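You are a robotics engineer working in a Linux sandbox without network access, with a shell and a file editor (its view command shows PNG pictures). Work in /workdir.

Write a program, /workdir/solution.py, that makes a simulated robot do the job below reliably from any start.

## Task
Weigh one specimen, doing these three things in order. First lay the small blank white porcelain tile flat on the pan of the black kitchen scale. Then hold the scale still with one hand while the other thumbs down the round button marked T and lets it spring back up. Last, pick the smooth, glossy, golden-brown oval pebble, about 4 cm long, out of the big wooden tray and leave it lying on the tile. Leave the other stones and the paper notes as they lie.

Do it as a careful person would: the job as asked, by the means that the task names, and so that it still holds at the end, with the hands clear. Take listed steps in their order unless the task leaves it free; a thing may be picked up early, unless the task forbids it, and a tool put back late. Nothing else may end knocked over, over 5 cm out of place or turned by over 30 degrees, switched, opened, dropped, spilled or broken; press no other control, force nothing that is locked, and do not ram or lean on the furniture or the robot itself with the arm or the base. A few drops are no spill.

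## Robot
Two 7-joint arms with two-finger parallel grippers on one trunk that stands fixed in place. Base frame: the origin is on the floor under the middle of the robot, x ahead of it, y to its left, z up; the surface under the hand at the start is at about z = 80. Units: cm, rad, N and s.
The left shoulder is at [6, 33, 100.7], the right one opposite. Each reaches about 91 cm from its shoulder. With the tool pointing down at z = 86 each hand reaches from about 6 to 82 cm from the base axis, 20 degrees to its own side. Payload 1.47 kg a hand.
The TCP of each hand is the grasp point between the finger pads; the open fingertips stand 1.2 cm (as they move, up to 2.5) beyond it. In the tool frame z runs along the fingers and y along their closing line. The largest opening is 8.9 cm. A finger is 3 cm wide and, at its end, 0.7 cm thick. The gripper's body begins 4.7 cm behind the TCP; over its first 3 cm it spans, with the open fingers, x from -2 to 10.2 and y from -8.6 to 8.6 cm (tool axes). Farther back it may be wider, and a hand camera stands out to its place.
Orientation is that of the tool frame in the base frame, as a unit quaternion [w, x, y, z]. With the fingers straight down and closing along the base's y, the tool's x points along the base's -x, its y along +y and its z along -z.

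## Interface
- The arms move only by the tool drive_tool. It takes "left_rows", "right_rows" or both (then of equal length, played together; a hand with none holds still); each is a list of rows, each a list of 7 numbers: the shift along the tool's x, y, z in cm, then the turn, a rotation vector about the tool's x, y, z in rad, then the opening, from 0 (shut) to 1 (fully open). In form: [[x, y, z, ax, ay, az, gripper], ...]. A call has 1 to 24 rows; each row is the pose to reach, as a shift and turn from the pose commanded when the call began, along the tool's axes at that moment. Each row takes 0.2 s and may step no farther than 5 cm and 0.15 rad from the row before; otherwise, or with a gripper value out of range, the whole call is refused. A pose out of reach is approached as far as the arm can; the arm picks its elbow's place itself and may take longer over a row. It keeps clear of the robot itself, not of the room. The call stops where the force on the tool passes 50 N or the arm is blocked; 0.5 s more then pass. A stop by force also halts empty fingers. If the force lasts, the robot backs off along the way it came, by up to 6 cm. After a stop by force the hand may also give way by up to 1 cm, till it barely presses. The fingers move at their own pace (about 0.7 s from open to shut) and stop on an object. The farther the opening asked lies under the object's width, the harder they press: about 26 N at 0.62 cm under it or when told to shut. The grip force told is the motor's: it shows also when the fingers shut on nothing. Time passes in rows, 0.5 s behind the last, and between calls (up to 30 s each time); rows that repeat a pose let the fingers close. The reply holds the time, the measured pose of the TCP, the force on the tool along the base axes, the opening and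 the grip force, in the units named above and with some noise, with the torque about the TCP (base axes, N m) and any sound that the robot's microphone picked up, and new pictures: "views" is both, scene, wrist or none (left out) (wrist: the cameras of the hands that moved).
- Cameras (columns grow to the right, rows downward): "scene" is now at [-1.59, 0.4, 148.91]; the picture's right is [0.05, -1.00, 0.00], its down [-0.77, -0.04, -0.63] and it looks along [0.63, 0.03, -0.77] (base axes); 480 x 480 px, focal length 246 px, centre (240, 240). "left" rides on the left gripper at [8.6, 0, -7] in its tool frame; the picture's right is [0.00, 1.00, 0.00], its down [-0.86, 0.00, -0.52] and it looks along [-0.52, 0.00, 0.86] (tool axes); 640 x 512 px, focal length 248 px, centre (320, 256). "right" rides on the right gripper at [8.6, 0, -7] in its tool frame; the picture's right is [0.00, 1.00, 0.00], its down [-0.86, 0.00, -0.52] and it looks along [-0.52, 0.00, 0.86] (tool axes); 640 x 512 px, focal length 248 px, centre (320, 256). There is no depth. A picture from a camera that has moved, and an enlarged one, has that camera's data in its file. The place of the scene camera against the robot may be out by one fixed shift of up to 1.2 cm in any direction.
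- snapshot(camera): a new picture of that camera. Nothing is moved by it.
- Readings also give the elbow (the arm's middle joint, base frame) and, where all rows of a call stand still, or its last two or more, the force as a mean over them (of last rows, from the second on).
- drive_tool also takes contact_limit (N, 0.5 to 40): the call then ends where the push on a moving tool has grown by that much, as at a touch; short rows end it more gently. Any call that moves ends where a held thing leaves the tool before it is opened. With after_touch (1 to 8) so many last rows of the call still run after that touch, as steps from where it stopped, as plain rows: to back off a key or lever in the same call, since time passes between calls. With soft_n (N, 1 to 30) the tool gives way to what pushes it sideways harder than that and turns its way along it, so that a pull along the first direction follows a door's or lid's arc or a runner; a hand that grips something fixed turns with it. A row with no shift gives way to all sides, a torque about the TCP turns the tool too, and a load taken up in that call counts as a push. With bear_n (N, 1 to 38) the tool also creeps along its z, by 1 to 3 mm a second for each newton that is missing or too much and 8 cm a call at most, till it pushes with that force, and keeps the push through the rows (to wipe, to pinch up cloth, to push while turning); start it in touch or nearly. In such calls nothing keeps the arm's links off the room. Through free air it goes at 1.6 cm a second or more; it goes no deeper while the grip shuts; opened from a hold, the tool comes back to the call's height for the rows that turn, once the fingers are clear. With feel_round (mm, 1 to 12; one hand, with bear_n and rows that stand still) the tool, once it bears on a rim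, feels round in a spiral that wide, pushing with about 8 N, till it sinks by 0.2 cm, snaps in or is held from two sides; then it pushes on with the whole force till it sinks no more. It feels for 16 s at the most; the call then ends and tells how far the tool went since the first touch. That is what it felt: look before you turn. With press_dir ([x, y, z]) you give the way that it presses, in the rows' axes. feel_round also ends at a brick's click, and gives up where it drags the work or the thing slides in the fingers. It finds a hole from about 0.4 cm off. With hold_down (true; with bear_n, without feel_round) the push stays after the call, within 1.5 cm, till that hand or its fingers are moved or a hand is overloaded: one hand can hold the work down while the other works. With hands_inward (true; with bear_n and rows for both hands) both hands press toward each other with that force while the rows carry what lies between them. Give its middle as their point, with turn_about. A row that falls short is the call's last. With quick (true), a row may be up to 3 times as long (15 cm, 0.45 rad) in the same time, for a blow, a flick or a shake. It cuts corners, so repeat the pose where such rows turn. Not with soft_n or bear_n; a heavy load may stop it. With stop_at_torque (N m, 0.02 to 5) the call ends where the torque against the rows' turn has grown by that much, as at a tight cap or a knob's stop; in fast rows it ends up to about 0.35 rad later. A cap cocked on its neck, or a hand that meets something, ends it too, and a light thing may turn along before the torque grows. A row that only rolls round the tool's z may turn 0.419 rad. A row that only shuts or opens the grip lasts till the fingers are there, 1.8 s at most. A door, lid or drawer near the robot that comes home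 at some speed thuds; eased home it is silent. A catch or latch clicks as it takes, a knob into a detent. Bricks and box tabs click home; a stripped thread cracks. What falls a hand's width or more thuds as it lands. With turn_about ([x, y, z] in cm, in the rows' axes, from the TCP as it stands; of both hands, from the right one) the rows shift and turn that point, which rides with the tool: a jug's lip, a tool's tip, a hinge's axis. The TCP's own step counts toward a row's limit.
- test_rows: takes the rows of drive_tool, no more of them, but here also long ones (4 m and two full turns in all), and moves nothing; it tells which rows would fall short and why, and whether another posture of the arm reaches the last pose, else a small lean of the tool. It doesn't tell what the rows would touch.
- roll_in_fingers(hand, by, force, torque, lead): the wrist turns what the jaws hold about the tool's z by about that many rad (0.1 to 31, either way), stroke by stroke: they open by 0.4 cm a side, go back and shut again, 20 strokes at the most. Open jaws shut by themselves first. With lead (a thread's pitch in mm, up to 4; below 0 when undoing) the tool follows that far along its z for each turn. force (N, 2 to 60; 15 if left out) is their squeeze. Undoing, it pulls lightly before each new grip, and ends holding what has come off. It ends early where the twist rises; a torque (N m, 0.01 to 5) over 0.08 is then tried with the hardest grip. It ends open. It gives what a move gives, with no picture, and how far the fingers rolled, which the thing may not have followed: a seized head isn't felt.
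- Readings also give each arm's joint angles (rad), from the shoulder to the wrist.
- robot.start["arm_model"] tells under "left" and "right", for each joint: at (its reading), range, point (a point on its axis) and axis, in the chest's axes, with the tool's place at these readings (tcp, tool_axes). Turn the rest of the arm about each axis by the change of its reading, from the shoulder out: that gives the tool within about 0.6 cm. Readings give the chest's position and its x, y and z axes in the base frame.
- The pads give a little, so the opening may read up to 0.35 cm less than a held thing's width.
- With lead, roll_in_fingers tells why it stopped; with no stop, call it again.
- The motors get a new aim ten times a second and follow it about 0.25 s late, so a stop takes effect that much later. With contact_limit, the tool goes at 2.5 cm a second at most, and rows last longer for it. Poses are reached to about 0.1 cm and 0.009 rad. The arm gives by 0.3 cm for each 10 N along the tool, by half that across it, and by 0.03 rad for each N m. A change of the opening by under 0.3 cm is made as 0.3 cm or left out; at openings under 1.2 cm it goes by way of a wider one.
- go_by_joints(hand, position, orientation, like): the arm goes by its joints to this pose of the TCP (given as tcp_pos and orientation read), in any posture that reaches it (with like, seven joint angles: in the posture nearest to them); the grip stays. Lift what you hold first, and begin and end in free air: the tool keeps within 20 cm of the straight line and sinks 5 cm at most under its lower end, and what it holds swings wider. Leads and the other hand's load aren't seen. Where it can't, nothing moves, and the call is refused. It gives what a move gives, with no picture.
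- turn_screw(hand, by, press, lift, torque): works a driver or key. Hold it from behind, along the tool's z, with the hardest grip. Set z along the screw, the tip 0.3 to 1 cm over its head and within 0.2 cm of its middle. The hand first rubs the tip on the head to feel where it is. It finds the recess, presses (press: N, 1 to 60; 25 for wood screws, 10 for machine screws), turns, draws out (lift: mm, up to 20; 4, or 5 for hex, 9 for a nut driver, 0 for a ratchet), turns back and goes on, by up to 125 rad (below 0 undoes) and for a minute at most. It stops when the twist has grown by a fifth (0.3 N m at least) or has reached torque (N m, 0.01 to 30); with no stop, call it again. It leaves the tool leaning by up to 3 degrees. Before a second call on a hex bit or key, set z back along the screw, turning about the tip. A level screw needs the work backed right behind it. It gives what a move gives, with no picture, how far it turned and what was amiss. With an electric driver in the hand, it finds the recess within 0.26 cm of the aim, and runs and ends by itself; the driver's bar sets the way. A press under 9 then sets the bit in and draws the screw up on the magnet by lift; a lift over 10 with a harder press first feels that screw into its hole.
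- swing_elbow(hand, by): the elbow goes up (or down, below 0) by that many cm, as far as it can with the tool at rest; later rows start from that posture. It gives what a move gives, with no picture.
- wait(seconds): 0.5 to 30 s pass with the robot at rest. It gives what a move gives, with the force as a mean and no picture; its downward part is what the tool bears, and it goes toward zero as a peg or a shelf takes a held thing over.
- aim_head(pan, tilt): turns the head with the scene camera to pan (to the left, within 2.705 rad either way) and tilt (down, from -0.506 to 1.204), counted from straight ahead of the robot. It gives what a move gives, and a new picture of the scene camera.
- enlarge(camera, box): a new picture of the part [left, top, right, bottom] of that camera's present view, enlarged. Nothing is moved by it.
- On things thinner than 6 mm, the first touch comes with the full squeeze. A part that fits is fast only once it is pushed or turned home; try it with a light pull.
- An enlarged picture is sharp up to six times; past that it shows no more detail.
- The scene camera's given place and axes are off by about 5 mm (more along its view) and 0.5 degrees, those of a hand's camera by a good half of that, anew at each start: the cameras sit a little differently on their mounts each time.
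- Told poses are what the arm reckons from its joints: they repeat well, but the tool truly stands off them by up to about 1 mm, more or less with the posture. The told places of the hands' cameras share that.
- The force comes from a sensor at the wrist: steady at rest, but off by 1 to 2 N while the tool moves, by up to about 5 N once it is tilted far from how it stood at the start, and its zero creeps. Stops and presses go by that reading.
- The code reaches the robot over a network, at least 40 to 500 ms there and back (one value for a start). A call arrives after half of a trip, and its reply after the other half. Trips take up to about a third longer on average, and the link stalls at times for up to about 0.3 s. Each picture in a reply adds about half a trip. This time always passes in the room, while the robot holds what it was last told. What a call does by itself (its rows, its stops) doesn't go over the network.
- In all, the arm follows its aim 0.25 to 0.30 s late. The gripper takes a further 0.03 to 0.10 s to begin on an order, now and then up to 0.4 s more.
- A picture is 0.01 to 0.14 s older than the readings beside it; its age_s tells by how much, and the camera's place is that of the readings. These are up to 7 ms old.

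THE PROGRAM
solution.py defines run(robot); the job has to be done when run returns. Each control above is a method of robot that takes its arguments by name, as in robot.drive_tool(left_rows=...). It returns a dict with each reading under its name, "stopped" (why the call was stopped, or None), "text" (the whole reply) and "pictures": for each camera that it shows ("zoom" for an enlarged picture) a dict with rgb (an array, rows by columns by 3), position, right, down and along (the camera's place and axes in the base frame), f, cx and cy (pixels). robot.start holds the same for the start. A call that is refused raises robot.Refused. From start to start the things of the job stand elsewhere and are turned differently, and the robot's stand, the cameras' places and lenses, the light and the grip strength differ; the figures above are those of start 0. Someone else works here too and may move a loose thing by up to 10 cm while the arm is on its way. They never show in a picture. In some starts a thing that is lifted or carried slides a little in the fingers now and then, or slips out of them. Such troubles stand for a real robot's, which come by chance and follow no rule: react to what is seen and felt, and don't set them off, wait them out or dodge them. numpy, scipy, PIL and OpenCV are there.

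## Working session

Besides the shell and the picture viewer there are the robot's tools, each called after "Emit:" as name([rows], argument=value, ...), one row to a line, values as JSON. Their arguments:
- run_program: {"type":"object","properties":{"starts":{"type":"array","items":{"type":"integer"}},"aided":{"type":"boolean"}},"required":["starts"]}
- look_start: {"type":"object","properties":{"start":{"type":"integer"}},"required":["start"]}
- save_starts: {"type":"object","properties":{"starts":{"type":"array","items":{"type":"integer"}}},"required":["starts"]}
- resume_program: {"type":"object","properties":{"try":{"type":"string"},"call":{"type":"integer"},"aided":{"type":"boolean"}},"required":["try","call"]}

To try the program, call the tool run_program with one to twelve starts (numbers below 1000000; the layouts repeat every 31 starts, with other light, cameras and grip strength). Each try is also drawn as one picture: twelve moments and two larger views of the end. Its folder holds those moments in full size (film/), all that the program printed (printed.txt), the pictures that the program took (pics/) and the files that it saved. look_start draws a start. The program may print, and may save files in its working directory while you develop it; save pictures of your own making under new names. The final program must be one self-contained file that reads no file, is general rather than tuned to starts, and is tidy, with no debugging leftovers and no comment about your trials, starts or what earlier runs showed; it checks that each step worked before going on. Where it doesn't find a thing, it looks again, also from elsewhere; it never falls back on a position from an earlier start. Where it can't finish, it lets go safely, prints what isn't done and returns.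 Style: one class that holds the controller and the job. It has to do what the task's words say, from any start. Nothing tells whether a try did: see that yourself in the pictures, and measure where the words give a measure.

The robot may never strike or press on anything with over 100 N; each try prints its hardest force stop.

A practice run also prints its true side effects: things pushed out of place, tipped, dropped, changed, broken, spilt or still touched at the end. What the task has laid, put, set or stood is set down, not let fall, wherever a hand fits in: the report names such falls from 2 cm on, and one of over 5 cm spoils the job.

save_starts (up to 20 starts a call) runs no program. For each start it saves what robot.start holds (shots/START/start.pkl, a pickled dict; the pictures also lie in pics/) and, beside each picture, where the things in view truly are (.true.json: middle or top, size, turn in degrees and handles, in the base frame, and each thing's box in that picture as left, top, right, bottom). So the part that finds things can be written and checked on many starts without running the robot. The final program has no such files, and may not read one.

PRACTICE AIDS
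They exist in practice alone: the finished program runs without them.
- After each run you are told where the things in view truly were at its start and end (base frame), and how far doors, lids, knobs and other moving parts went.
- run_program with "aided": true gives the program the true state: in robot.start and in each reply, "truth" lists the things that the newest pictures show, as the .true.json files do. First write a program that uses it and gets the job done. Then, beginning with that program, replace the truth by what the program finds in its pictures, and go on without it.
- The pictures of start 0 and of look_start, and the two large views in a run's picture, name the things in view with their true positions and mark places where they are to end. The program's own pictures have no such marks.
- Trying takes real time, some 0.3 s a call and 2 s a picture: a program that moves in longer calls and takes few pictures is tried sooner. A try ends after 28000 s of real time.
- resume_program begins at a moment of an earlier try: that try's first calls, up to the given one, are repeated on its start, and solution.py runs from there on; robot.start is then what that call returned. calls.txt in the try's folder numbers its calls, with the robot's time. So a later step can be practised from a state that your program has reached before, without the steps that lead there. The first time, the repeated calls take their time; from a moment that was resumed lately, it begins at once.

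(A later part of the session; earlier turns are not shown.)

```bash
cd /workdir && cat dev/p_see.py dev/p_peb.py
```

```text
    # ------------------------------------------------------------------ pictures

    @staticmethod
    def project(view, points):
        """Pixel coordinates and depth of points in the base frame."""
        rays = np.asarray(points, float) - view["position"]
        depth = rays @ view["along"]
        safe = np.maximum(depth, 1e-3)
        return np.stack([view["cx"] - 0.5 + view["f"] * (rays @ view["right"]) / safe,
                         view["cy"] - 0.5 + view["f"] * (rays @ view["down"]) / safe], -1), depth

    @staticmethod
    def ramp(values, zero, one):
        return np.clip((values - zero) / (one - zero), 0, 1).astype(np.float32)

    def picture(self, camera, box=None):
        """A new picture, with a mask of the pixels that the robot doesn't hide."""
        reply = self.robot.enlarge(camera=camera, box=box) if box else self.robot.snapshot(camera=camera)
        view = dict(reply["pictures"]["zoom" if box else camera], camera=camera)
        hulls = []
        for hand in self.HANDS:
            if hand == camera:
                pose = self.pose(hand)
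                view["position"] = view["position"] + self.axes_of(pose) @ self.mount_error[hand]
                hulls += [pose[:3] + part @ self.axes_of(pose).T for part in self.hand_parts(hand)]
            else:
                centres, radii = self.arm_balls(hand, self.joints(hand)[None])
                spokes = np.array([(x, y, z) for x in (-1, 0, 1) for y in (-1, 0, 1) for z in (-1, 0, 1) if x or y or z])
                spokes = spokes / np.linalg.norm(spokes, axis=1, keepdims=True)
                hulls += [centre + 1.15 * radius * spokes for centre, radius in zip(centres[0], radii)]
        view["clear"] = np.ones(view["rgb"].shape[:2], np.uint8)
        for hull in hulls:
            pixels, depth = self.project(view, hull)
            if depth.min() > 1:
                cv2.fillConvexPoly(view["clear"], cv2.convexHull(np.round(pixels).astype(np.int32)), 0)
        return view

    def hand_parts(self, hand):
        """Corners, in tool axes, of the parts of a hand that its own camera sees."""
        half = self.width(hand) / 2
        tip = self.tip_reach(2 * half) + 0.1
        parts = [[(x, y, z) for x in (-2, 2.6) for y in (-8, 8) for z in (-4.3, -7)]]
        for side in (-1, 1):
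            finger_tip, knuckle, root = (
                [(x, side * (half + y), z) for x in (-depth, depth) for y in (inner, outer)]
                for depth, inner, outer, z in ((1.65, -0.15, 0.9, tip), (1.8, -0.15, 1.6, tip - 3.7), (2.2, -0.6, 4.8, -4.7)))
            parts += [finger_tip + knuckle, knuckle + root]
        if self.opening[hand] == 0 and half > 0.5:
            reach = max(1.9, 1.4 * half)
            parts.append([(x, y, z) for x in (-reach, reach) for y in (-half, half) for z in (0.5, tip + 0.5)])
        return [np.array(part, float) for part in parts]

    def zoom(self, view, point, span):
        """An enlarged picture of the view, about that many cm wide, around a point."""
        (u, v), depth = self.project(view, point[:3])
        height, width = view["rgb"].shape[:2]
        share = np.clip(span * view["f"] / max(depth, 1) / height, 1 / 6, 1)
        left = np.clip(u - share * width / 2, 0, width * (1 - share))
        top = np.clip(v - share * height / 2, 0, height * (1 - share))
        return self.picture(view["camera"], [int(left), int(top), int(left + share * width), int(top + share * height)])

    @staticmethod
    def grid(size, detail):
        """Points that fill a rectangle about its middle, that many to the cm."""
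        xs, ys = (np.arange(-int(side * detail / 2), int(side * detail / 2) + 1) / detail for side in size)
        return np.stack(np.meshgrid(xs, ys), -1)

    def top_view(self, views, place, size, detail):
        """The pictures laid onto a level rectangle: log colours, and where any picture shows it."""
        points = self.to_room(place, self.grid(size, detail))
        total = np.zeros(points.shape, np.float32)
        weight = np.zeros(points.shape[:2], np.float32)
        for view in views:
            pixels, depth = self.project(view, points)
            u, v = np.moveaxis(np.clip(pixels, -10, 5000).astype(np.float32), -1, 0)
            shown = cv2.remap(view["clear"], u, v, cv2.INTER_NEAREST) * (depth > 1)
            if not shown.any():
                continue
            sharpness = view["f"] / np.median(depth[shown > 0])
            rgb = cv2.GaussianBlur(view["rgb"].astype(np.float32), (0, 0), max(0.3, 0.4 * sharpness / detail))
            total += cv2.remap(rgb, u, v, cv2.INTER_LINEAR, borderMode=cv2.BORDER_REPLICATE) * (shown * sharpness ** 3)[..., None]
            weight += shown * sharpness ** 3
        return np.log(total / np.maximum(weight, 1e-6)[..., None] + 8), weight > 0

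    def patch(self, points, middle, size, detail):
        """A soft-edged rectangle over points in a thing's own axes."""
        return self.ramp(self.outside([*middle, 0, 0], size, points) * detail, 0.5, -0.5)

    def match(self, views, window, span, detail, yaws, evidence, stencil, extent):
        """Best fit of a stencil to maps of evidence, with its middle within span of the window's."""
        window = np.array([*window[:3], 0.0])
        size = np.broadcast_to(span, 2) + extent
        colours, shown = self.top_view(views, window, size, detail)
        layers = [layer * shown for layer in evidence(colours, shown, window, size, detail)]
        offsets, kernel = self.grid(size, detail), self.grid((extent, extent), detail)
        allowed = (np.abs(offsets) <= np.broadcast_to(span, 2) / 2).all(-1).astype(np.uint8)
        best = -np.inf, None
        for yaw in yaws:
            weights = stencil(self.to_own([0, 0, 0, yaw], kernel), detail)
            scores = sum(cv2.filter2D(layer, -1, weight, borderType=cv2.BORDER_CONSTANT)
                         for layer, weight in zip(layers, weights))
            _, score, _, (column, row) = cv2.minMaxLoc(scores, allowed)
            if score > best[0]:
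                best = score, window + [*offsets[row, column], 0, yaw]
        return best

    def work_window(self, near, span):
        """Middle and span of the area to search: around a place, or else the whole table."""
        if near is not None:
            return np.array(near[:2], float), span
        return np.mean(self.WORK_AREA, 1), np.ptp(self.WORK_AREA, axis=1)

    # ------------------------------------------------------------------ the hands' cameras

    def calibrate(self, hand):
        """Find how the hand's camera really sits, from the outline of the open fingers."""
        view, pose = self.picture(hand), self.pose(hand)
        half, tip = self.width(hand) / 2, self.tip_reach(self.width(hand))
        outline = np.array([(1.5, 0.95, -1.6), (1.5, 0.72, 0), (1.5, 0.15, 0), (1.3, 0, -0.1), (-1.3, 0, -0.1), (-1.3, 0, -1.6)])
        points, normals, inner = [], [], []
        for side in (-1, 1):
            corners = pose[:3] + ((outline + [0, half, tip]) * [1, side, 1]) @ self.axes_of(pose).T
            inner.append(corners[[0, 2, 4, 5]].mean(0))
            for a, b in zip(corners[:-1], corners[1:]):
                du, dv = np.diff(self.project(view, [a, b])[0], axis=0)[0]
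                for share in np.linspace(0.15, 0.85, 8):
                    points.append(a + share * (b - a))
                    normals.append(side * np.array([dv, -du]) / np.hypot(du, dv))
        points, normals = np.array(points), np.array(normals)
        colours = np.log(cv2.GaussianBlur(view["rgb"].astype(np.float32), (0, 0), 0.8) + 8)
        finger = np.median([colours[int(v) - 2:int(v) + 3, int(u) - 2:int(u) + 3]
                            for u, v in self.project(view, inner)[0]], axis=(0, 1, 2))
        change = colours - finger
        tint = np.linalg.norm(change - change.mean(-1, keepdims=True), axis=-1)
        foreign = np.maximum(self.ramp(tint, 0.05, 0.3), self.ramp(change.mean(-1), 0.25, 0.9))

        def misfit(errors):
            pixels = self.project(view, points - np.atleast_2d(errors)[:, None] @ self.axes_of(pose).T)[0]
            inside, beyond = (cv2.remap(foreign, (pixels + 2.5 * way * normals).astype(np.float32), None, cv2.INTER_LINEAR)
                              for way in (1, -1))
            return (inside - beyond).mean(1)

        trials = np.stack(np.meshgrid(*[np.arange(-0.9, 0.91, 0.075)] * 3), -1).reshape(-1, 3)
        misfits = misfit(trials)
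        if misfits.min() < -0.4:
            self.mount_error[hand] = trials[misfits < misfits.min() + 0.04].mean(0)

    # ------------------------------------------------------------------ the tray

    def tray_evidence(self, colours, shown, window, size, detail):
        return [1 - 2 * self.ramp(colours[..., 0] - colours[..., 1], 0.3, 0.5)]

    def tray_stencil(self, points, detail):
        depth, width = self.TRAY_SIZE
        front = self.patch(points, (-depth / 4, 0), (depth / 2, width + 4), detail)
        around = self.patch(points, (-depth / 4 - 3, 0), (depth / 2 + 6, width + 16), detail) - front
        return [front / front.sum() - around / around.sum()]

    def find_tray(self, views):
        """The tray is the large box on the red-brown table; its front half is fitted."""
        middle, span = self.work_window(None, 0)
        score, place = self.match(views, [*middle, self.TABLE], span, 1, np.radians(np.arange(-45, 46, 3)),
                                  self.tray_evidence, self.tray_stencil, 98)
        return self.at_height(place, self.TRAY_RIM) if score > 0.9 else None

    # ------------------------------------------------------------------ the scale

    def scale_evidence(self, colours, shown, window, size, detail):
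        red, green, blue = np.moveaxis(colours, -1, 0)
        neutral = self.ramp(red - green, 0.4, 0.2) * self.ramp(blue - red, 0.7, 0.45)
        reach = 2 * int(2.5 * detail) + 1
        dark = cv2.morphologyEx(np.where(shown, green, 6).astype(np.float32), cv2.MORPH_OPEN, np.ones((reach, reach)))
        bright = self.ramp(green - dark, 0.35, 0.9) * self.ramp(red - green, 0.35, 0.2)
        body = 2 * neutral * self.ramp(dark, np.log(170), np.log(120)) - 1
        return [body, 2 * bright - 1]

    def scale_stencil(self, points, detail):
        body = self.patch(points, (0, 0), self.SCALE_SIZE, detail)
        rim = body - self.patch(points, (0, 0), np.subtract(self.SCALE_SIZE, 4), detail)
        around = self.patch(points, (0, 0), np.add(self.SCALE_SIZE, 4), detail) - body
        display = self.patch(points, self.DISPLAY, self.DISPLAY_SIZE, detail)
        frame = self.patch(points, self.DISPLAY, np.add(self.DISPLAY_SIZE, 1.8), detail) - display
        return [0.5 * body / body.sum() + 0.5 * rim / rim.sum() - around / around.sum(),
                0.6 * (display / display.sum() - frame / frame.sum())]

    def find_scale(self, views, near=None, least=2.0):
        """The scale is a dark grey slab with a bright display at one end."""
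        middle, span = self.work_window(near, 28)
        fit = self.scale_evidence, self.scale_stencil, 35
        _, place = self.match(views, [*middle, self.SCALE_TOP], span, 2, np.radians(np.arange(0, 360, 4)), *fit)
        score, place = self.match(views, place, 2, 8, place[3] + np.radians(np.arange(-4, 4.1, 0.67)), *fit)
        return place if score > least else None

    def reads_zero(self, views):
        """Whether the display shows two signs, the first a ring; None if it can't be seen."""
        place = [*self.to_room(self.scale, self.DISPLAY), self.scale[3]]
        colours, shown = self.top_view(views, place, np.subtract(self.DISPLAY_SIZE, 0.4), 30)
        if not shown.all():
            return None
        grey = np.exp(colours[..., 1])
        ink = (grey < np.mean(np.percentile(grey, [3, 70])) * 1.05).astype(np.uint8)
        _, labels, boxes, _ = cv2.connectedComponentsWithStats(ink)
        signs = sorted((x, w, h, y, area) for x, y, w, h, area in boxes[1:] if area > 60 and w < 90 and h > 5)
        if len(signs) != 2:
            return False
        x, w, h, y, _ = signs[0]
        sign = ink[y:y + h, x:x + w]
        waist = sign[int(0.3 * h):int(0.7 * h)]
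        return bool(w < 40 and not waist[:, w // 2].any() and waist[:, :w // 2].any(1).all() and waist[:, w // 2:].any(1).all())

    # ------------------------------------------------------------------ the tile

    def tile_evidence(self, colours, shown, window, size, detail):
        white = colours.min(-1)
        brightest = cv2.dilate(cv2.blur(white * shown, (detail, detail)), np.ones((7 * detail, 7 * detail)))
        level = np.maximum(brightest - 0.45, np.log(85))
        return [2 * self.ramp(white - level, -0.2, 0.2) - 1]

    def tile_stencil(self, points, detail):
        face = self.patch(points, (0, 0), np.add(self.TILE_SIZE[:2], 0.1), detail)
        around = self.patch(points, (0, 0), np.add(self.TILE_SIZE[:2], 2.1), detail) - face
        return [face / face.sum() - around / around.sum()]

    def find_tile(self, views, near=None, least=1.35):
        """The tile is a small white rectangle on the table or on the scale."""
        middle, span = self.work_window(near, 30)
        fit = self.tile_evidence, self.tile_stencil, 12
        found = []
        for ground in (self.TABLE, self.SCALE_TOP):
            z = ground + self.TILE_SIZE[2] / 2
            _, place = self.match(views, [*middle, z], span, 3, np.radians(np.arange(0, 180, 7.5)), *fit)
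            score, place = self.match(views, place, 1.2, 12, place[3] + np.radians(np.arange(-7, 7.1, 1)), *fit)
            if score > least:
                found.append((score + (self.ground_at(place) == ground), tuple(place)))
        return np.array(max(found)[1]) if found else None

    def ground_at(self, point):
        """Height of what a small thing lies on at that point."""
        if self.outside(self.scale, self.SCALE_SIZE, point) < 0:
            return self.SCALE_TOP
        return self.TRAY_FLOOR if self.outside(self.tray, self.TRAY_SIZE, point) < 0 else self.TABLE

    # ------------------------------------------------------------------ the pebble

    def pebble_shape(self, view, place):
        """The pebble's outline on the level of its middle, as the matrix that maps a unit circle to it."""
        long, short, high = self.PEBBLE_RADII
        ray = place[:3] - view["position"]
        c, s = np.cos(place[3]), np.sin(place[3])
        spokes = np.array([[long * c, long * s], [-short * s, short * c], high * ray[:2] / ray[2]])
        return np.linalg.cholesky(spokes.T @ spokes)

    def find_pebble(self, views, near=None, span=24):
        return None

    def crowding(self, views, closings):
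        """For each direction of the closing line, how much stands where the fingers have to go."""
        window, size, detail = np.array([*self.pebble[:2], self.pebble[2] - self.PEBBLE_RADII[2], 0]), (12, 12), 8
        points = self.to_room(window, self.grid(size, detail))
        if self.ground_at(self.pebble) == self.TRAY_FLOOR:
            colours, shown = self.top_view(views, window, size, detail)
            red, green, blue = np.moveaxis(colours, -1, 0)
            note = (green - blue > 0.9) & (green > red - 0.1) | (red - green > 0.45) & (blue > green + 0.1)
            wood = (np.abs(red - green - 0.22) < 0.14) & (np.abs(green - blue - 0.42) < 0.27)
            grain = cv2.blur(np.abs(green - cv2.GaussianBlur(green, (0, 0), 1.5)), (5, 5))
            blocked = cv2.morphologyEx((~(note | wood & (grain < 0.05)) & shown).astype(np.uint8), cv2.MORPH_OPEN, np.ones((4, 4)))
            ray = self.pebble[:3] - views[0]["position"]
            seen_at = self.pebble[:2] - ray[:2] / ray[2] * self.PEBBLE_RADII[2]
            own = (points[..., :2] - seen_at) @ np.linalg.inv(self.pebble_shape(views[0], self.pebble)).T
            blocked = blocked * (np.linalg.norm(own, axis=-1) > 1.3)
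        else:
            blocked = np.zeros(points.shape[:2])
        blocked = np.maximum(blocked, np.abs(self.outside(self.tray, self.TRAY_SIZE, points) + 0.4) < 0.9)
        if self.ground_at(self.pebble) == self.TABLE:
            blocked = np.maximum(blocked, self.outside(self.scale, self.SCALE_SIZE, points) < 0.2)
        if self.tile is not None:
            blocked = np.maximum(blocked, 0.2 * (self.outside(self.tile, self.TILE_SIZE, points) < 0.2))
        shares = []
        for closing in closings:
            along, across = np.abs(np.moveaxis(self.to_own([*self.pebble[:3], closing], points), -1, 0))
            half = self.pebble_width(closing) / 2
            shares.append(blocked[(along > half) & (along < half + 1.8) & (across < self.FINGER_HALF_WIDTH + 0.3)].mean())
        return np.array(shares)

    def pebble_width(self, closing):
        long, short, _ = self.PEBBLE_RADII
        return 2 * np.hypot(long * np.cos(closing - self.pebble[3]), short * np.sin(closing - self.pebble[3]))
```

```bash
cd /workdir && cat dev/p_job.py dev/p_run.py dev/p_aid.py dev/dat.py dev/util.py
```

```text
    # ------------------------------------------------------------------ searching

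    def survey(self, *places):
        """Sharp pictures of the table from the head, with both arms out of the way."""
        self.park(*self.HANDS)
        view = self.picture("scene")
        halves = [np.array([45, y, self.TABLE]) for y in (25, -25)]
        return [view] + [self.zoom(view, place, 65) for place in [*halves, *places]]

    def search(self, name, find, *places):
        """Look for a thing from the head, then with the hands from several places."""
        place = find(self.survey(*places))
        for x, y in ((42, 0), (42, 28), (42, -28), (66, 12), (62, -25), (62, 42)):
            if place is not None:
                break
            views = self.look_at(np.array([x, y, self.TABLE]), 24)
            place = find(views) if views else None
        if place is None:
            raise RuntimeError(f"the {name} can't be found")
        return place

    def inspect(self):
        """Look down on the scale; bring its place up to date and return the pictures."""
        for _ in range(5):
            if self.scale is None:
                self.scale = self.search("scale", self.find_scale)
            expected = self.scale
            views = self.look_at(expected, 19)
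            self.scale = self.find_scale(views, expected) if views else None
            if self.scale is not None and np.linalg.norm((self.scale - expected)[:2]) < 4:
                return views
        raise RuntimeError("the scale can't be seen from close by")

    # ------------------------------------------------------------------ picking and placing

    def plan_transfer(self, thing, ground, gap, closings, widths, costs, goal):
        """Choose a hand, its grip on the thing and the pose that sets the thing's foot on the goal.

        The fingers close along one of the given directions, their tips a gap above the ground.
        For a far reach the hand pitches about its closing line, by the same angle at both ends,
        so that the thing stays level.
        """
        pitches = np.array([-0.3, -0.15, 0, 0.15, 0.3, 0.45, 0.6, 0.75])
        headings = np.arange(24) * PI / 12

        def poses_at(point, heading, pitch, width):
            poses = np.zeros((len(heading), 6))
            poses[:, 3], poses[:, 4] = heading, pitch
            side = np.sign(pitch)
            corner = np.stack([-side * self.FINGER_HALF_WIDTH, 0 * side, np.interp(width, *self.TIP_REACH)], 1)
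            ahead = side * np.clip(self.FINGER_HALF_WIDTH - 3 * np.abs(pitch), 0.55, None)
            lowest = np.stack([point[0] - ahead * np.cos(heading), point[1] - ahead * np.sin(heading), point[2] + gap + 0 * side], 1)
            poses[:, :3] = lowest - (self.axes_of(poses) @ corner[..., None])[..., 0]
            return poses

        which, flip, pitch = (a.ravel() for a in np.meshgrid(np.arange(len(closings)), (-1, 1), pitches))
        grips = poses_at([*thing[:2], ground], closings[which] + flip * PI / 2, pitch, widths[which])
        end_heading, end_pitch = (a.ravel() for a in np.meshgrid(headings, pitches))
        ends = poses_at(goal, end_heading, end_pitch, np.full(len(end_pitch), widths.mean()))
        best = np.inf, None
        for hand in self.HANDS:
            grip_cost = (self.strain(hand, grips) + costs[which] + 2.5 * np.abs(pitch) + (pitch < 0) * 0.2
                         + np.where(self.solve(hand, grips + [0, 0, 8, 0, 0, 0])[1] & (self.headroom(grips) > 0), 0, np.inf))
            end_cost = self.strain(hand, ends) + np.where(self.headroom(ends) > 0.5, 0, np.inf)
            swing = np.abs(self.twist(hand, grips)[:, None] - self.twist(hand, ends))
            total = np.where(pitch[:, None] == end_pitch, grip_cost[:, None] + end_cost + 0.2 * swing, np.inf)
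            i, j = np.unravel_index(np.argmin(total), total.shape)
            if total[i, j] < best[0]:
                best = total[i, j], (hand, grips[i], widths[which[i]], ends[j])
        if best[1] is None:
            raise RuntimeError("neither hand reaches both the thing and its place")
        return best[1]

    def holds(self, hand):
        return self.width(hand) > 1.8 and self.now[f"{hand}_gripper_force"] > 8

    def close_on(self, hand, grip, leeway):
        """Go down around the thing and shut the fingers; tell whether they hold it."""
        self.touch(hand, grip, 3, step=0.35)
        if self.pose(hand)[2] > grip[2] + leeway:
            return False
        if self.now["stopped"]:
            self.move(hand, self.pose(hand) + [0, 0, 0.4, 0, 0, 0])
        self.set_opening(hand, 0)
        return self.holds(hand)

    def let_go(self, hand):
        """Open a little and draw the fingers back."""
        if self.opening[hand] == 0:
            self.set_opening(hand, max(self.width(hand) + 1.5, 4.0))
        self.move(hand, self.pose(hand) + [0, 0, 6, 0, 0, 0], step=2.0)

    def carry(self, hand, goal, foot):
        """Carry what the hand holds to a pose, low but over the scale and the tray's rim.

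        foot is how far the thing's underside lies below the TCP.
        """
        start = self.pose(hand)
        shares = np.linspace(0, 1, 12)[:, None]
        path = start + shares * (goal - start)
        twists = self.twist(hand, np.array([start, goal]))
        path[:, 3] = self.bearing(hand, path) + twists[0] + shares[:, 0] * (twists[1] - twists[0])
        by_tray = self.outside(self.tray, self.TRAY_SIZE, path) < 6
        by_tray[1:] |= by_tray[:-1].copy()
        by_tray[:-1] |= by_tray[1:].copy()
        path[:, 2] = foot + np.where(by_tray, self.TRAY_RIM + 1.2, self.SCALE_TOP + 1.8)
        path[-1, 2] = max(path[-1, 2], goal[2])
        return self.move(hand, *path, goal, step=3.0) and self.holds(hand)

    def set_down(self, hand, end, foot, target):
        """Carry the thing to its place and lower it till it rests; target() tells where that is now."""
        for _ in range(4):
            if not self.carry(hand, self.backed_off(end, self.HOVER), foot):
                return False
            shift = target(hand)
            if shift is None:
                return False
            end = end + [*shift, 0, 0, 0, 0]
            if np.linalg.norm(shift) < 2:
                break
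        if not (self.move(hand, end + [0, 0, 1.2, 0, 0, 0], step=1.5) and self.holds(hand)):
            return False
        return self.touch(hand, end - [0, 0, 0.8, 0, 0, 0], 2.5, step=0.15) and self.holds(hand)

    def put_down_anywhere(self, hand):
        """Lower whatever the hand still holds onto what lies under it, and let go."""
        if self.opening[hand] == 0 and self.holds(hand):
            self.touch(hand, self.at_height(self.pose(hand), self.TABLE + 1.5), 2.5, step=0.3)
        self.let_go(hand)

    # ------------------------------------------------------------------ step 1: the tile

    HOVER = 3.0

    def pan(self):
        return self.to_room(self.scale, self.PAN)

    def tile_is_on_pan(self):
        if self.tile is None or self.tile[2] < self.SCALE_TOP:
            return False
        corners = self.to_room(self.tile, np.array([(1, 1), (1, -1), (-1, 1), (-1, -1)]) * self.TILE_SIZE[:2] / 2)
        return self.outside([*self.pan(), self.scale[3]], self.PAN_SIZE, corners).max() < -0.3

    def pan_shift(self, hand):
        """Look for the scale again, and tell how far its pan has moved."""
        before = self.pan()
        scene = self.zoom(self.picture("scene"), before, 50)
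        scale = self.find_scale([self.picture(hand), scene], self.scale, least=1.2)
        if scale is None:
            return None
        self.scale = scale
        return (self.pan() - before)[:2]

    def lay_tile(self):
        if self.tile is None:
            self.tile = self.search("tile", self.find_tile)
        length, width, thickness = self.TILE_SIZE
        for distance in (11, 4.5, 4.5, 4.5, 4.5):
            expected = self.tile
            hand, grip, span, end = self.plan_transfer(
                expected, expected[2] - thickness / 2, 0.1, expected[3] + np.array([PI / 2, 0]),
                np.array([width, length]), np.array([0, 0.8]), self.pan())
            hover = self.backed_off(grip, distance)
            self.park(self.other(hand))
            self.opening[hand] = min(span + 2.0, self.MAX_OPENING)
            if distance < 5 and self.is_at(hand, hover, 0.5):
                break
            self.travel(hand, hover)
            self.tile = self.find_tile([self.picture(hand)], expected)
            if self.tile is None:
                return
        else:
            return
        self.tile = None
        if self.close_on(hand, grip, 0.6) and self.set_down(hand, end, grip[2] - expected[2] + thickness / 2, self.pan_shift):
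            self.let_go(hand)
        else:
            self.put_down_anywhere(hand)

    # ------------------------------------------------------------------ step 2: the tare

    def poke_poses(self, point, angles):
        """Poses that put the lowest edge of the shut fingers on the point."""
        poses = np.hstack([np.zeros((len(angles), 3)), angles])
        axes = self.axes_of(poses)
        sides = -np.sign(np.round(axes[:, 2, :2], 1))
        tips = np.hstack([sides * [self.FINGER_HALF_WIDTH, self.FINGER_THICKNESS], np.full((len(poses), 1), self.tip_reach(0))])
        poses[:, :3] = point - (axes @ tips[..., None])[..., 0]
        return poses

    def tare_points(self):
        """Where to hold and where to press. The hold is beside the display, where it isn't weighed."""
        return self.to_room(self.scale, self.HOLD_SPOT), self.at_height(self.to_room(self.scale, self.BUTTON), self.BUTTON_TOP)

    def plan_tare(self):
        """Choose which hand holds and which presses, and their angles, with room between the arms."""
        leans = [(0, 0)] + [lean for a in (0.25, 0.5) for lean in ((a, 0), (0, a), (0, -a))] + [(-0.25, 0), (0.7, 0)]
        angles = np.array([(self.scale[3] + turn, *lean) for turn in np.arange(16) * PI / 8 for lean in leans])
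        best = np.inf, None
        for holder in self.HANDS:
            options = []
            for hand, point, weight in zip((holder, self.other(holder)), self.tare_points(), (1, 2)):
                poses = self.poke_poses(point, angles)
                cost = (self.strain(hand, poses) + weight * np.abs(poses[:, 4:]).sum(1)
                        + np.where(self.solve(hand, self.backed_off(poses, 5))[1] & (self.headroom(poses) > 1), 0, np.inf))
                usable = np.flatnonzero(np.isfinite(cost))
                if len(usable):
                    options.append((angles[usable], cost[usable], *self.arm_balls(hand, self.solve(hand, poses[usable])[0])))
            if len(options) < 2:
                continue
            (hold_angles, hold_costs, hold_balls, radii), (press_angles, press_costs, press_balls, _) = options
            for hold, hold_cost, balls in zip(hold_angles, hold_costs, hold_balls):
                room = (np.linalg.norm(press_balls[:, :, None] - balls, axis=-1) - radii[:, None] - radii).min((1, 2))
                total = hold_cost + press_costs + 0.6 * np.clip(5.5 - room, 0, None) + np.where(room > 1, 0, np.inf)
                if total.min() < best[0]:
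                    best = total.min(), (holder, hold, press_angles[np.argmin(total)])
        if best[1] is None:
            raise RuntimeError("the two hands don't both reach the scale")
        return best[1]

    def hover_over_scale(self, hand, angles, which):
        """Bring the shut fingers over one of the tare points; None if the scale is no longer there."""
        self.opening[hand] = 0
        expected = self.tare_points()[which]
        if not self.travel(hand, self.backed_off(self.poke_poses(expected, angles[None])[0], 6)):
            return None
        self.set_opening(hand, 0)
        scale = self.find_scale([self.picture(hand)], self.scale, least=1.2)
        if scale is None:
            return None
        self.scale = scale
        point = self.tare_points()[which]
        return self.poke_poses(point, angles[None])[0] if np.linalg.norm(point - expected) < 2 else None

    def hold_scale(self, hand, pose):
        """Press the scale onto the table, and keep the push."""
        lift = np.array([0, 0, 1.0, 0, 0, 0])
        self.move(hand, pose + lift, step=2.0)
        if not self.touch(hand, pose - 0.7 * lift, 3) or abs(self.pose(hand)[2] - pose[2]) > 0.5:
            return False
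        here = self.pose(hand)
        self.drive(hand, np.tile(here, (4, 1)), bear_n=10, hold_down=True,
                   press_dir=(self.axes_of(here).T @ [0, 0, -1]).tolist())
        return self.now[f"{hand}_force"][2] > 5

    def press_button(self, hand, pose, force):
        """Push the button down and let it come up again; tell whether it gave way."""
        lift = np.array([0, 0, 1.0, 0, 0, 0])
        self.move(hand, pose + lift, step=2.0)
        met = self.touch(hand, pose - lift * (0.6 + 0.05 * force), force, step=0.15)
        pressed = "click" in self.now["text"] or met and self.pose(hand)[2] < pose[2] - 0.1
        self.move(hand, pose + 2 * lift, step=0.7)
        return pressed

    def tare(self, force):
        """Hold the scale with one hand and press its button with the other."""
        holder, hold_angles, press_angles = self.plan_tare()
        presser = self.other(holder)
        self.park(presser)
        pressed = False
        hold = self.hover_over_scale(holder, hold_angles, 0)
        if hold is not None and self.hold_scale(holder, hold):
            press = self.hover_over_scale(presser, press_angles, 1)
            if press is not None and self.now[f"{holder}_force"][2] > 5:
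                pressed = self.press_button(presser, press, force)
        for hand in (presser, holder):
            if self.pose(hand)[2] < self.TRAY_RIM + 4:
                self.move(hand, self.backed_off(self.pose(hand), 4), step=1.5)
        return pressed

    # ------------------------------------------------------------------ step 3: the pebble

    def pebble_is_on_tile(self):
        return self.pebble is not None and self.outside(self.tile, self.TILE_SIZE, self.pebble) < -1.0

    def tile_shift(self, hand):
        """Look for the tile again, and tell how far it has moved."""
        before, view = self.tile, self.picture(hand)
        scene = self.zoom(self.picture("scene"), before, 50)
        scale = self.find_scale([view, scene], self.scale, least=1.2)
        if scale is not None:
            self.scale = scale
        tile = self.find_tile([view, scene], before, least=1.0)
        if tile is None:
            return None
        self.tile = tile
        return (tile - before)[:2]

    def lay_pebble(self):
        if self.pebble is None:
            self.pebble = self.search("pebble", self.find_pebble, self.tray)
        views = self.look_at(self.pebble, 13)
        self.pebble = self.find_pebble(views, self.pebble) if views else None
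        for _ in range(4):
            if self.pebble is None:
                return
            expected = self.pebble
            ground = expected[2] - self.PEBBLE_RADII[2]
            turns = np.arange(12) * PI / 12
            closings = expected[3] + turns
            costs = 12 * self.crowding(views, closings) + 0.6 * np.abs(np.sin(2 * turns)) + 0.3 * np.cos(turns) ** 2
            hand, grip, span, end = self.plan_transfer(
                expected, ground, 0.25, closings, self.pebble_width(closings), costs,
                self.at_height(self.tile[:3], self.SCALE_TOP + self.TILE_SIZE[2]))
            self.park(self.other(hand))
            self.opening[hand] = span + 1.6
            self.travel(hand, self.backed_off(grip, 5.5))
            views = [self.picture(hand)]
            self.pebble = self.find_pebble(views, expected)
            if self.pebble is not None and np.linalg.norm((self.pebble - expected)[:3]) < 0.8:
                grip[:2] += (self.pebble - expected)[:2]
                break
        else:
            return
        self.pebble = None
        self.move(hand, grip + [0, 0, 3.5, 0, 0, 0], step=2.0)
        if self.close_on(hand, grip, 0.6) and self.set_down(hand, end, grip[2] - ground, self.tile_shift):
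            self.let_go(hand)
        else:
            self.put_down_anywhere(hand)

    # ------------------------------------------------------------------ the job

    def get_ready(self):
        for hand in self.HANDS:
            self.calibrate(hand)
        self.park(*self.HANDS)
        self.now = self.robot.aim_head(pan=0.0, tilt=0.9)
        views = self.survey()
        self.tray = self.find_tray(views)
        if self.tray is None:
            raise RuntimeError("the tray can't be found")
        self.scale = self.find_scale(views)

    def work(self):
        """Do the next step that isn't done yet, looking at the scale after each one."""
        self.get_ready()
        pressed = tared = False
        force = 7.0
        for _ in range(12):
            views = self.inspect()
            self.tile = self.find_tile(views, self.scale, least=1.15)
            if not self.tile_is_on_pan():
                self.done, pressed, tared = 0, False, False
                self.lay_tile()
                continue
            tared = tared or pressed and self.reads_zero(views) is not False
            if not tared:
                self.done = 1
                pressed = self.tare(force)
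                force = min(force + 7, 35)
                continue
            self.done = 2
            self.pebble = self.find_pebble(views, self.scale)
            if self.pebble_is_on_tile():
                self.done = 3
                return
            self.lay_pebble()
        raise RuntimeError("too many tries")

    def run(self):
        self.done = 0
        try:
            self.work()
        except (RuntimeError, self.robot.Refused) as trouble:
            steps = ("lay the tile on the pan", "tare the scale", "lay the pebble on the tile")
            print(f"Stopped: {trouble}. Not done: {'; '.join(steps[self.done:])}.")
            for hand in self.HANDS:
                if not self.is_at(hand, self.park_pose(hand)):
                    self.put_down_anywhere(hand)
        else:
            print("Done: the pebble lies on the tile, on the tared scale.")
        self.park(*self.HANDS)


def run(robot):
    Weigher(robot).run()


import pickle, io, time
from PIL import Image
np.set_printoptions(precision=2, suppress=True, linewidth=200)
LOG = []
def log(*a): LOG.append(' '.join(str(x) for x in a))
class Spy:
    def __init__(s, robot):
        s.r = robot; s.start = robot.start; s.Refused = robot.Refused; s.T = {}; s.note(robot.start)
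    def note(s, o):
        for t in o.get('truth', []) or []: s.T[t['name']] = t
    def __getattr__(s, name):
        def call(**kw):
            o = getattr(s.r, name)(**kw); s.note(o)
            if name not in ('snapshot', 'enlarge'):
                h = 'left' if 'left_rows' in kw or kw.get('hand') == 'left' else 'right'
                extra = [l[:150] for l in o['text'].split('\n') if not l.startswith(('left_', 'right_', 'chest', 'head', 'time', 'left joints', 'right joints'))]
                log('   .', name[:5], h[0], o['time'], o[h+'_tcp_pos'], 'F', o[h+'_force'], 'w', o[h+'_gripper_width'], 'q', o[h+'_joint angles'], extra or '')
            return o
        return call
class Dev(Weigher):
    NAMES = dict(scale='kitchen scale', tile='porcelain streak plate', pebble='tumbled carnelian')
    count = 0
    def true(s, what):
        t = s.robot.T.get(s.NAMES[what])
        if t is None: return None
        return np.array([*t['centre'][:2], t['centre'][2] + (0.9 if what == 'scale' else 0), np.radians(t['yaw'])])
    def picture(s, camera, box=None):
        v = super().picture(camera, box); s.count += 1; v['n'] = s.count; return v
    def keep(s, what, views, near, got):
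        vs = []
        for v in views:
            b = io.BytesIO(); Image.fromarray(np.dstack([v['rgb'], v['clear']*255]).astype(np.uint8)).save(b, 'PNG', compress_level=1)
            vs.append({**{k: x for k, x in v.items() if k not in ('rgb', 'clear')}, 'png': b.getvalue()})
        s.data.append(dict(what=what, views=vs, near=near, got=got, T=dict(s.robot.T), scale=s.scale, tray=s.tray, tile=s.tile, pebble=s.pebble, time=s.now['time'], mount=s.mount_error))
    def match(s, *a):
        r = super().match(*a); s.scores.append(round(float(r[0]), 2)); return r
    def compare(s, what, views, near, got, period):
        t = s.true(what); s.keep(what, views, near, got)
        err = None if t is None or got is None else np.r_[got[:3]-t[:3], (np.degrees(got[3]-t[3])+period/2) % period-period/2]
        log('SEE', what, [(v['camera'], v['n']) for v in views], 'got', got, 'err', err, 'scores', s.scores, 'tilt', s.robot.T.get(s.NAMES[what], {}).get('tilt')); s.scores = []
        if CHEAT and t is not None:
            if near is not None and np.abs(t[:2]-near[:2]).max() > 14: return None
            if err is None or np.abs(err[:3]).max() > (0.7 if views[0]['camera'] != 'scene' else 2.5) or abs(err[3]) > 10:
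                log('CHEAT', what); return t
        return got
    def find_scale(s, views, near=None, **k): s.scores = []; return s.compare('scale', views, near, super().find_scale(views, near, **k), 360)
    def find_tile(s, views, near=None, **k): s.scores = []; return s.compare('tile', views, near, super().find_tile(views, near, **k), 180)
    def find_pebble(s, views, near=None, **k): s.scores = []; return s.compare('pebble', views, near, super().find_pebble(views, near, **k), 180)
    def reads_zero(s, views):
        r = super().reads_zero(views); s.keep('zero', views, None, r); log('SEE zero', r); return r
    def crowding(s, views, closings):
        r = super().crowding(views, closings); s.keep('crowd', views, None, r); log('crowding', r); return r
    def run(s):
        s.data = []; s.scores = []
        try: super().run()
        finally:
            pickle.dump(s.data, open('data.pkl', 'wb')); open('log.txt', 'w').write('\n'.join(LOG) + '\n')
def traced(name):
    def f(s, *a, **k):
        log('>>', name, s.now['time']); r = getattr(Weigher, name)(s, *a, **k)
        if name != 'inspect' and r is not None: log('<<', name, r)
        return r
    setattr(Dev, name, f)
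for n in ('lay_tile', 'tare', 'lay_pebble', 'inspect', 'plan_transfer', 'plan_tare', 'close_on', 'set_down', 'put_down_anywhere', 'hold_scale', 'press_button', 'move_by_joints'): traced(n)
def run(robot):
    Dev(Spy(robot)).run()
import pickle, io, numpy as np, sys, glob
from PIL import Image
def unpack(v):
    a=np.array(Image.open(io.BytesIO(v['png']))); v=dict(v); v['rgb']=np.ascontiguousarray(a[...,:3]); v['clear']=(a[...,3]>0).astype(np.uint8); return v
def records(run):
    try: return pickle.load(open(run+'/data.pkl','rb'))
    except Exception: return []
def shade(v):
    im=v['rgb'].copy(); m=v['clear']==0; im[m]=(im[m]*0.6+np.array([0,60,0])).astype(np.uint8); return im
if __name__=='__main__':
    run=glob.glob('runs/%s*'%sys.argv[1])[0]; want=[int(x) for x in sys.argv[2:]]; got={}
    for r in records(run):
        for v in r['views']:
            if v['n'] in want: got[v['n']]=Image.fromarray(shade(unpack(v)))
    ims=[got[n] for n in want if n in got]; cols=min(3,len(ims)); w=500 if len(ims)>2 else 640
    ims=[i.resize((w,int(i.height*w/i.width)),Image.LANCZOS) for i in ims]; h=max(i.height for i in ims)
    M=Image.new('RGB',(w*cols,h*((len(ims)+cols-1)//cols)))
    for k,i in enumerate(ims): M.paste(i,((k%cols)*w,(k//cols)*h))
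    M.save('dev/m.png')
import json, numpy as np, cv2, pickle
from PIL import Image
def load(path):
    p=json.load(open(path+'.json')); p={k:(np.array(v) if isinstance(v,list) else v) for k,v in p.items()}
    p['rgb']=np.array(Image.open(path+'.png').convert('RGB')); return p
def proj(p,X):
    d=np.asarray(X,float)-p['position']; z=d@p['along']
    return np.stack([p['cx']+p['f']*(d@p['right'])/z,p['cy']+p['f']*(d@p['down'])/z],-1)
def ray(p,uv):
    uv=np.asarray(uv,float)
    return p['along']+((uv[...,:1]-p['cx'])*p['right']+(uv[...,1:]-p['cy'])*p['down'])/p['f']
def hit(p,uv,z):
    r=ray(p,uv); return p['position']+r*((z-p['position'][2])/r[...,2:])
def ortho(p,c,yaw,z,w,h,res):
    xs=(np.arange(int(w*res))+.5)/res-w/2; ys=h/2-(np.arange(int(h*res))+.5)/res
    X,Y=np.meshgrid(xs,ys)
    P=np.stack([c[0]+X*np.cos(yaw)-Y*np.sin(yaw),c[1]+X*np.sin(yaw)+Y*np.cos(yaw),np.full_like(X,z)],-1)
    uv=(proj(p,P)-.5).astype(np.float32)
    return cv2.remap(p['rgb'],uv[...,0],uv[...,1],cv2.INTER_LINEAR)
def truth(s):
    T={}
    for c in ('scene','left','right'):
        for t in json.load(open(f'shots/{s}/pics/000_{c}.true.json'))['things']: T[t['name']]=t
    return T
def start(s): return pickle.load(open(f'shots/{s}/start.pkl','rb'))
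```

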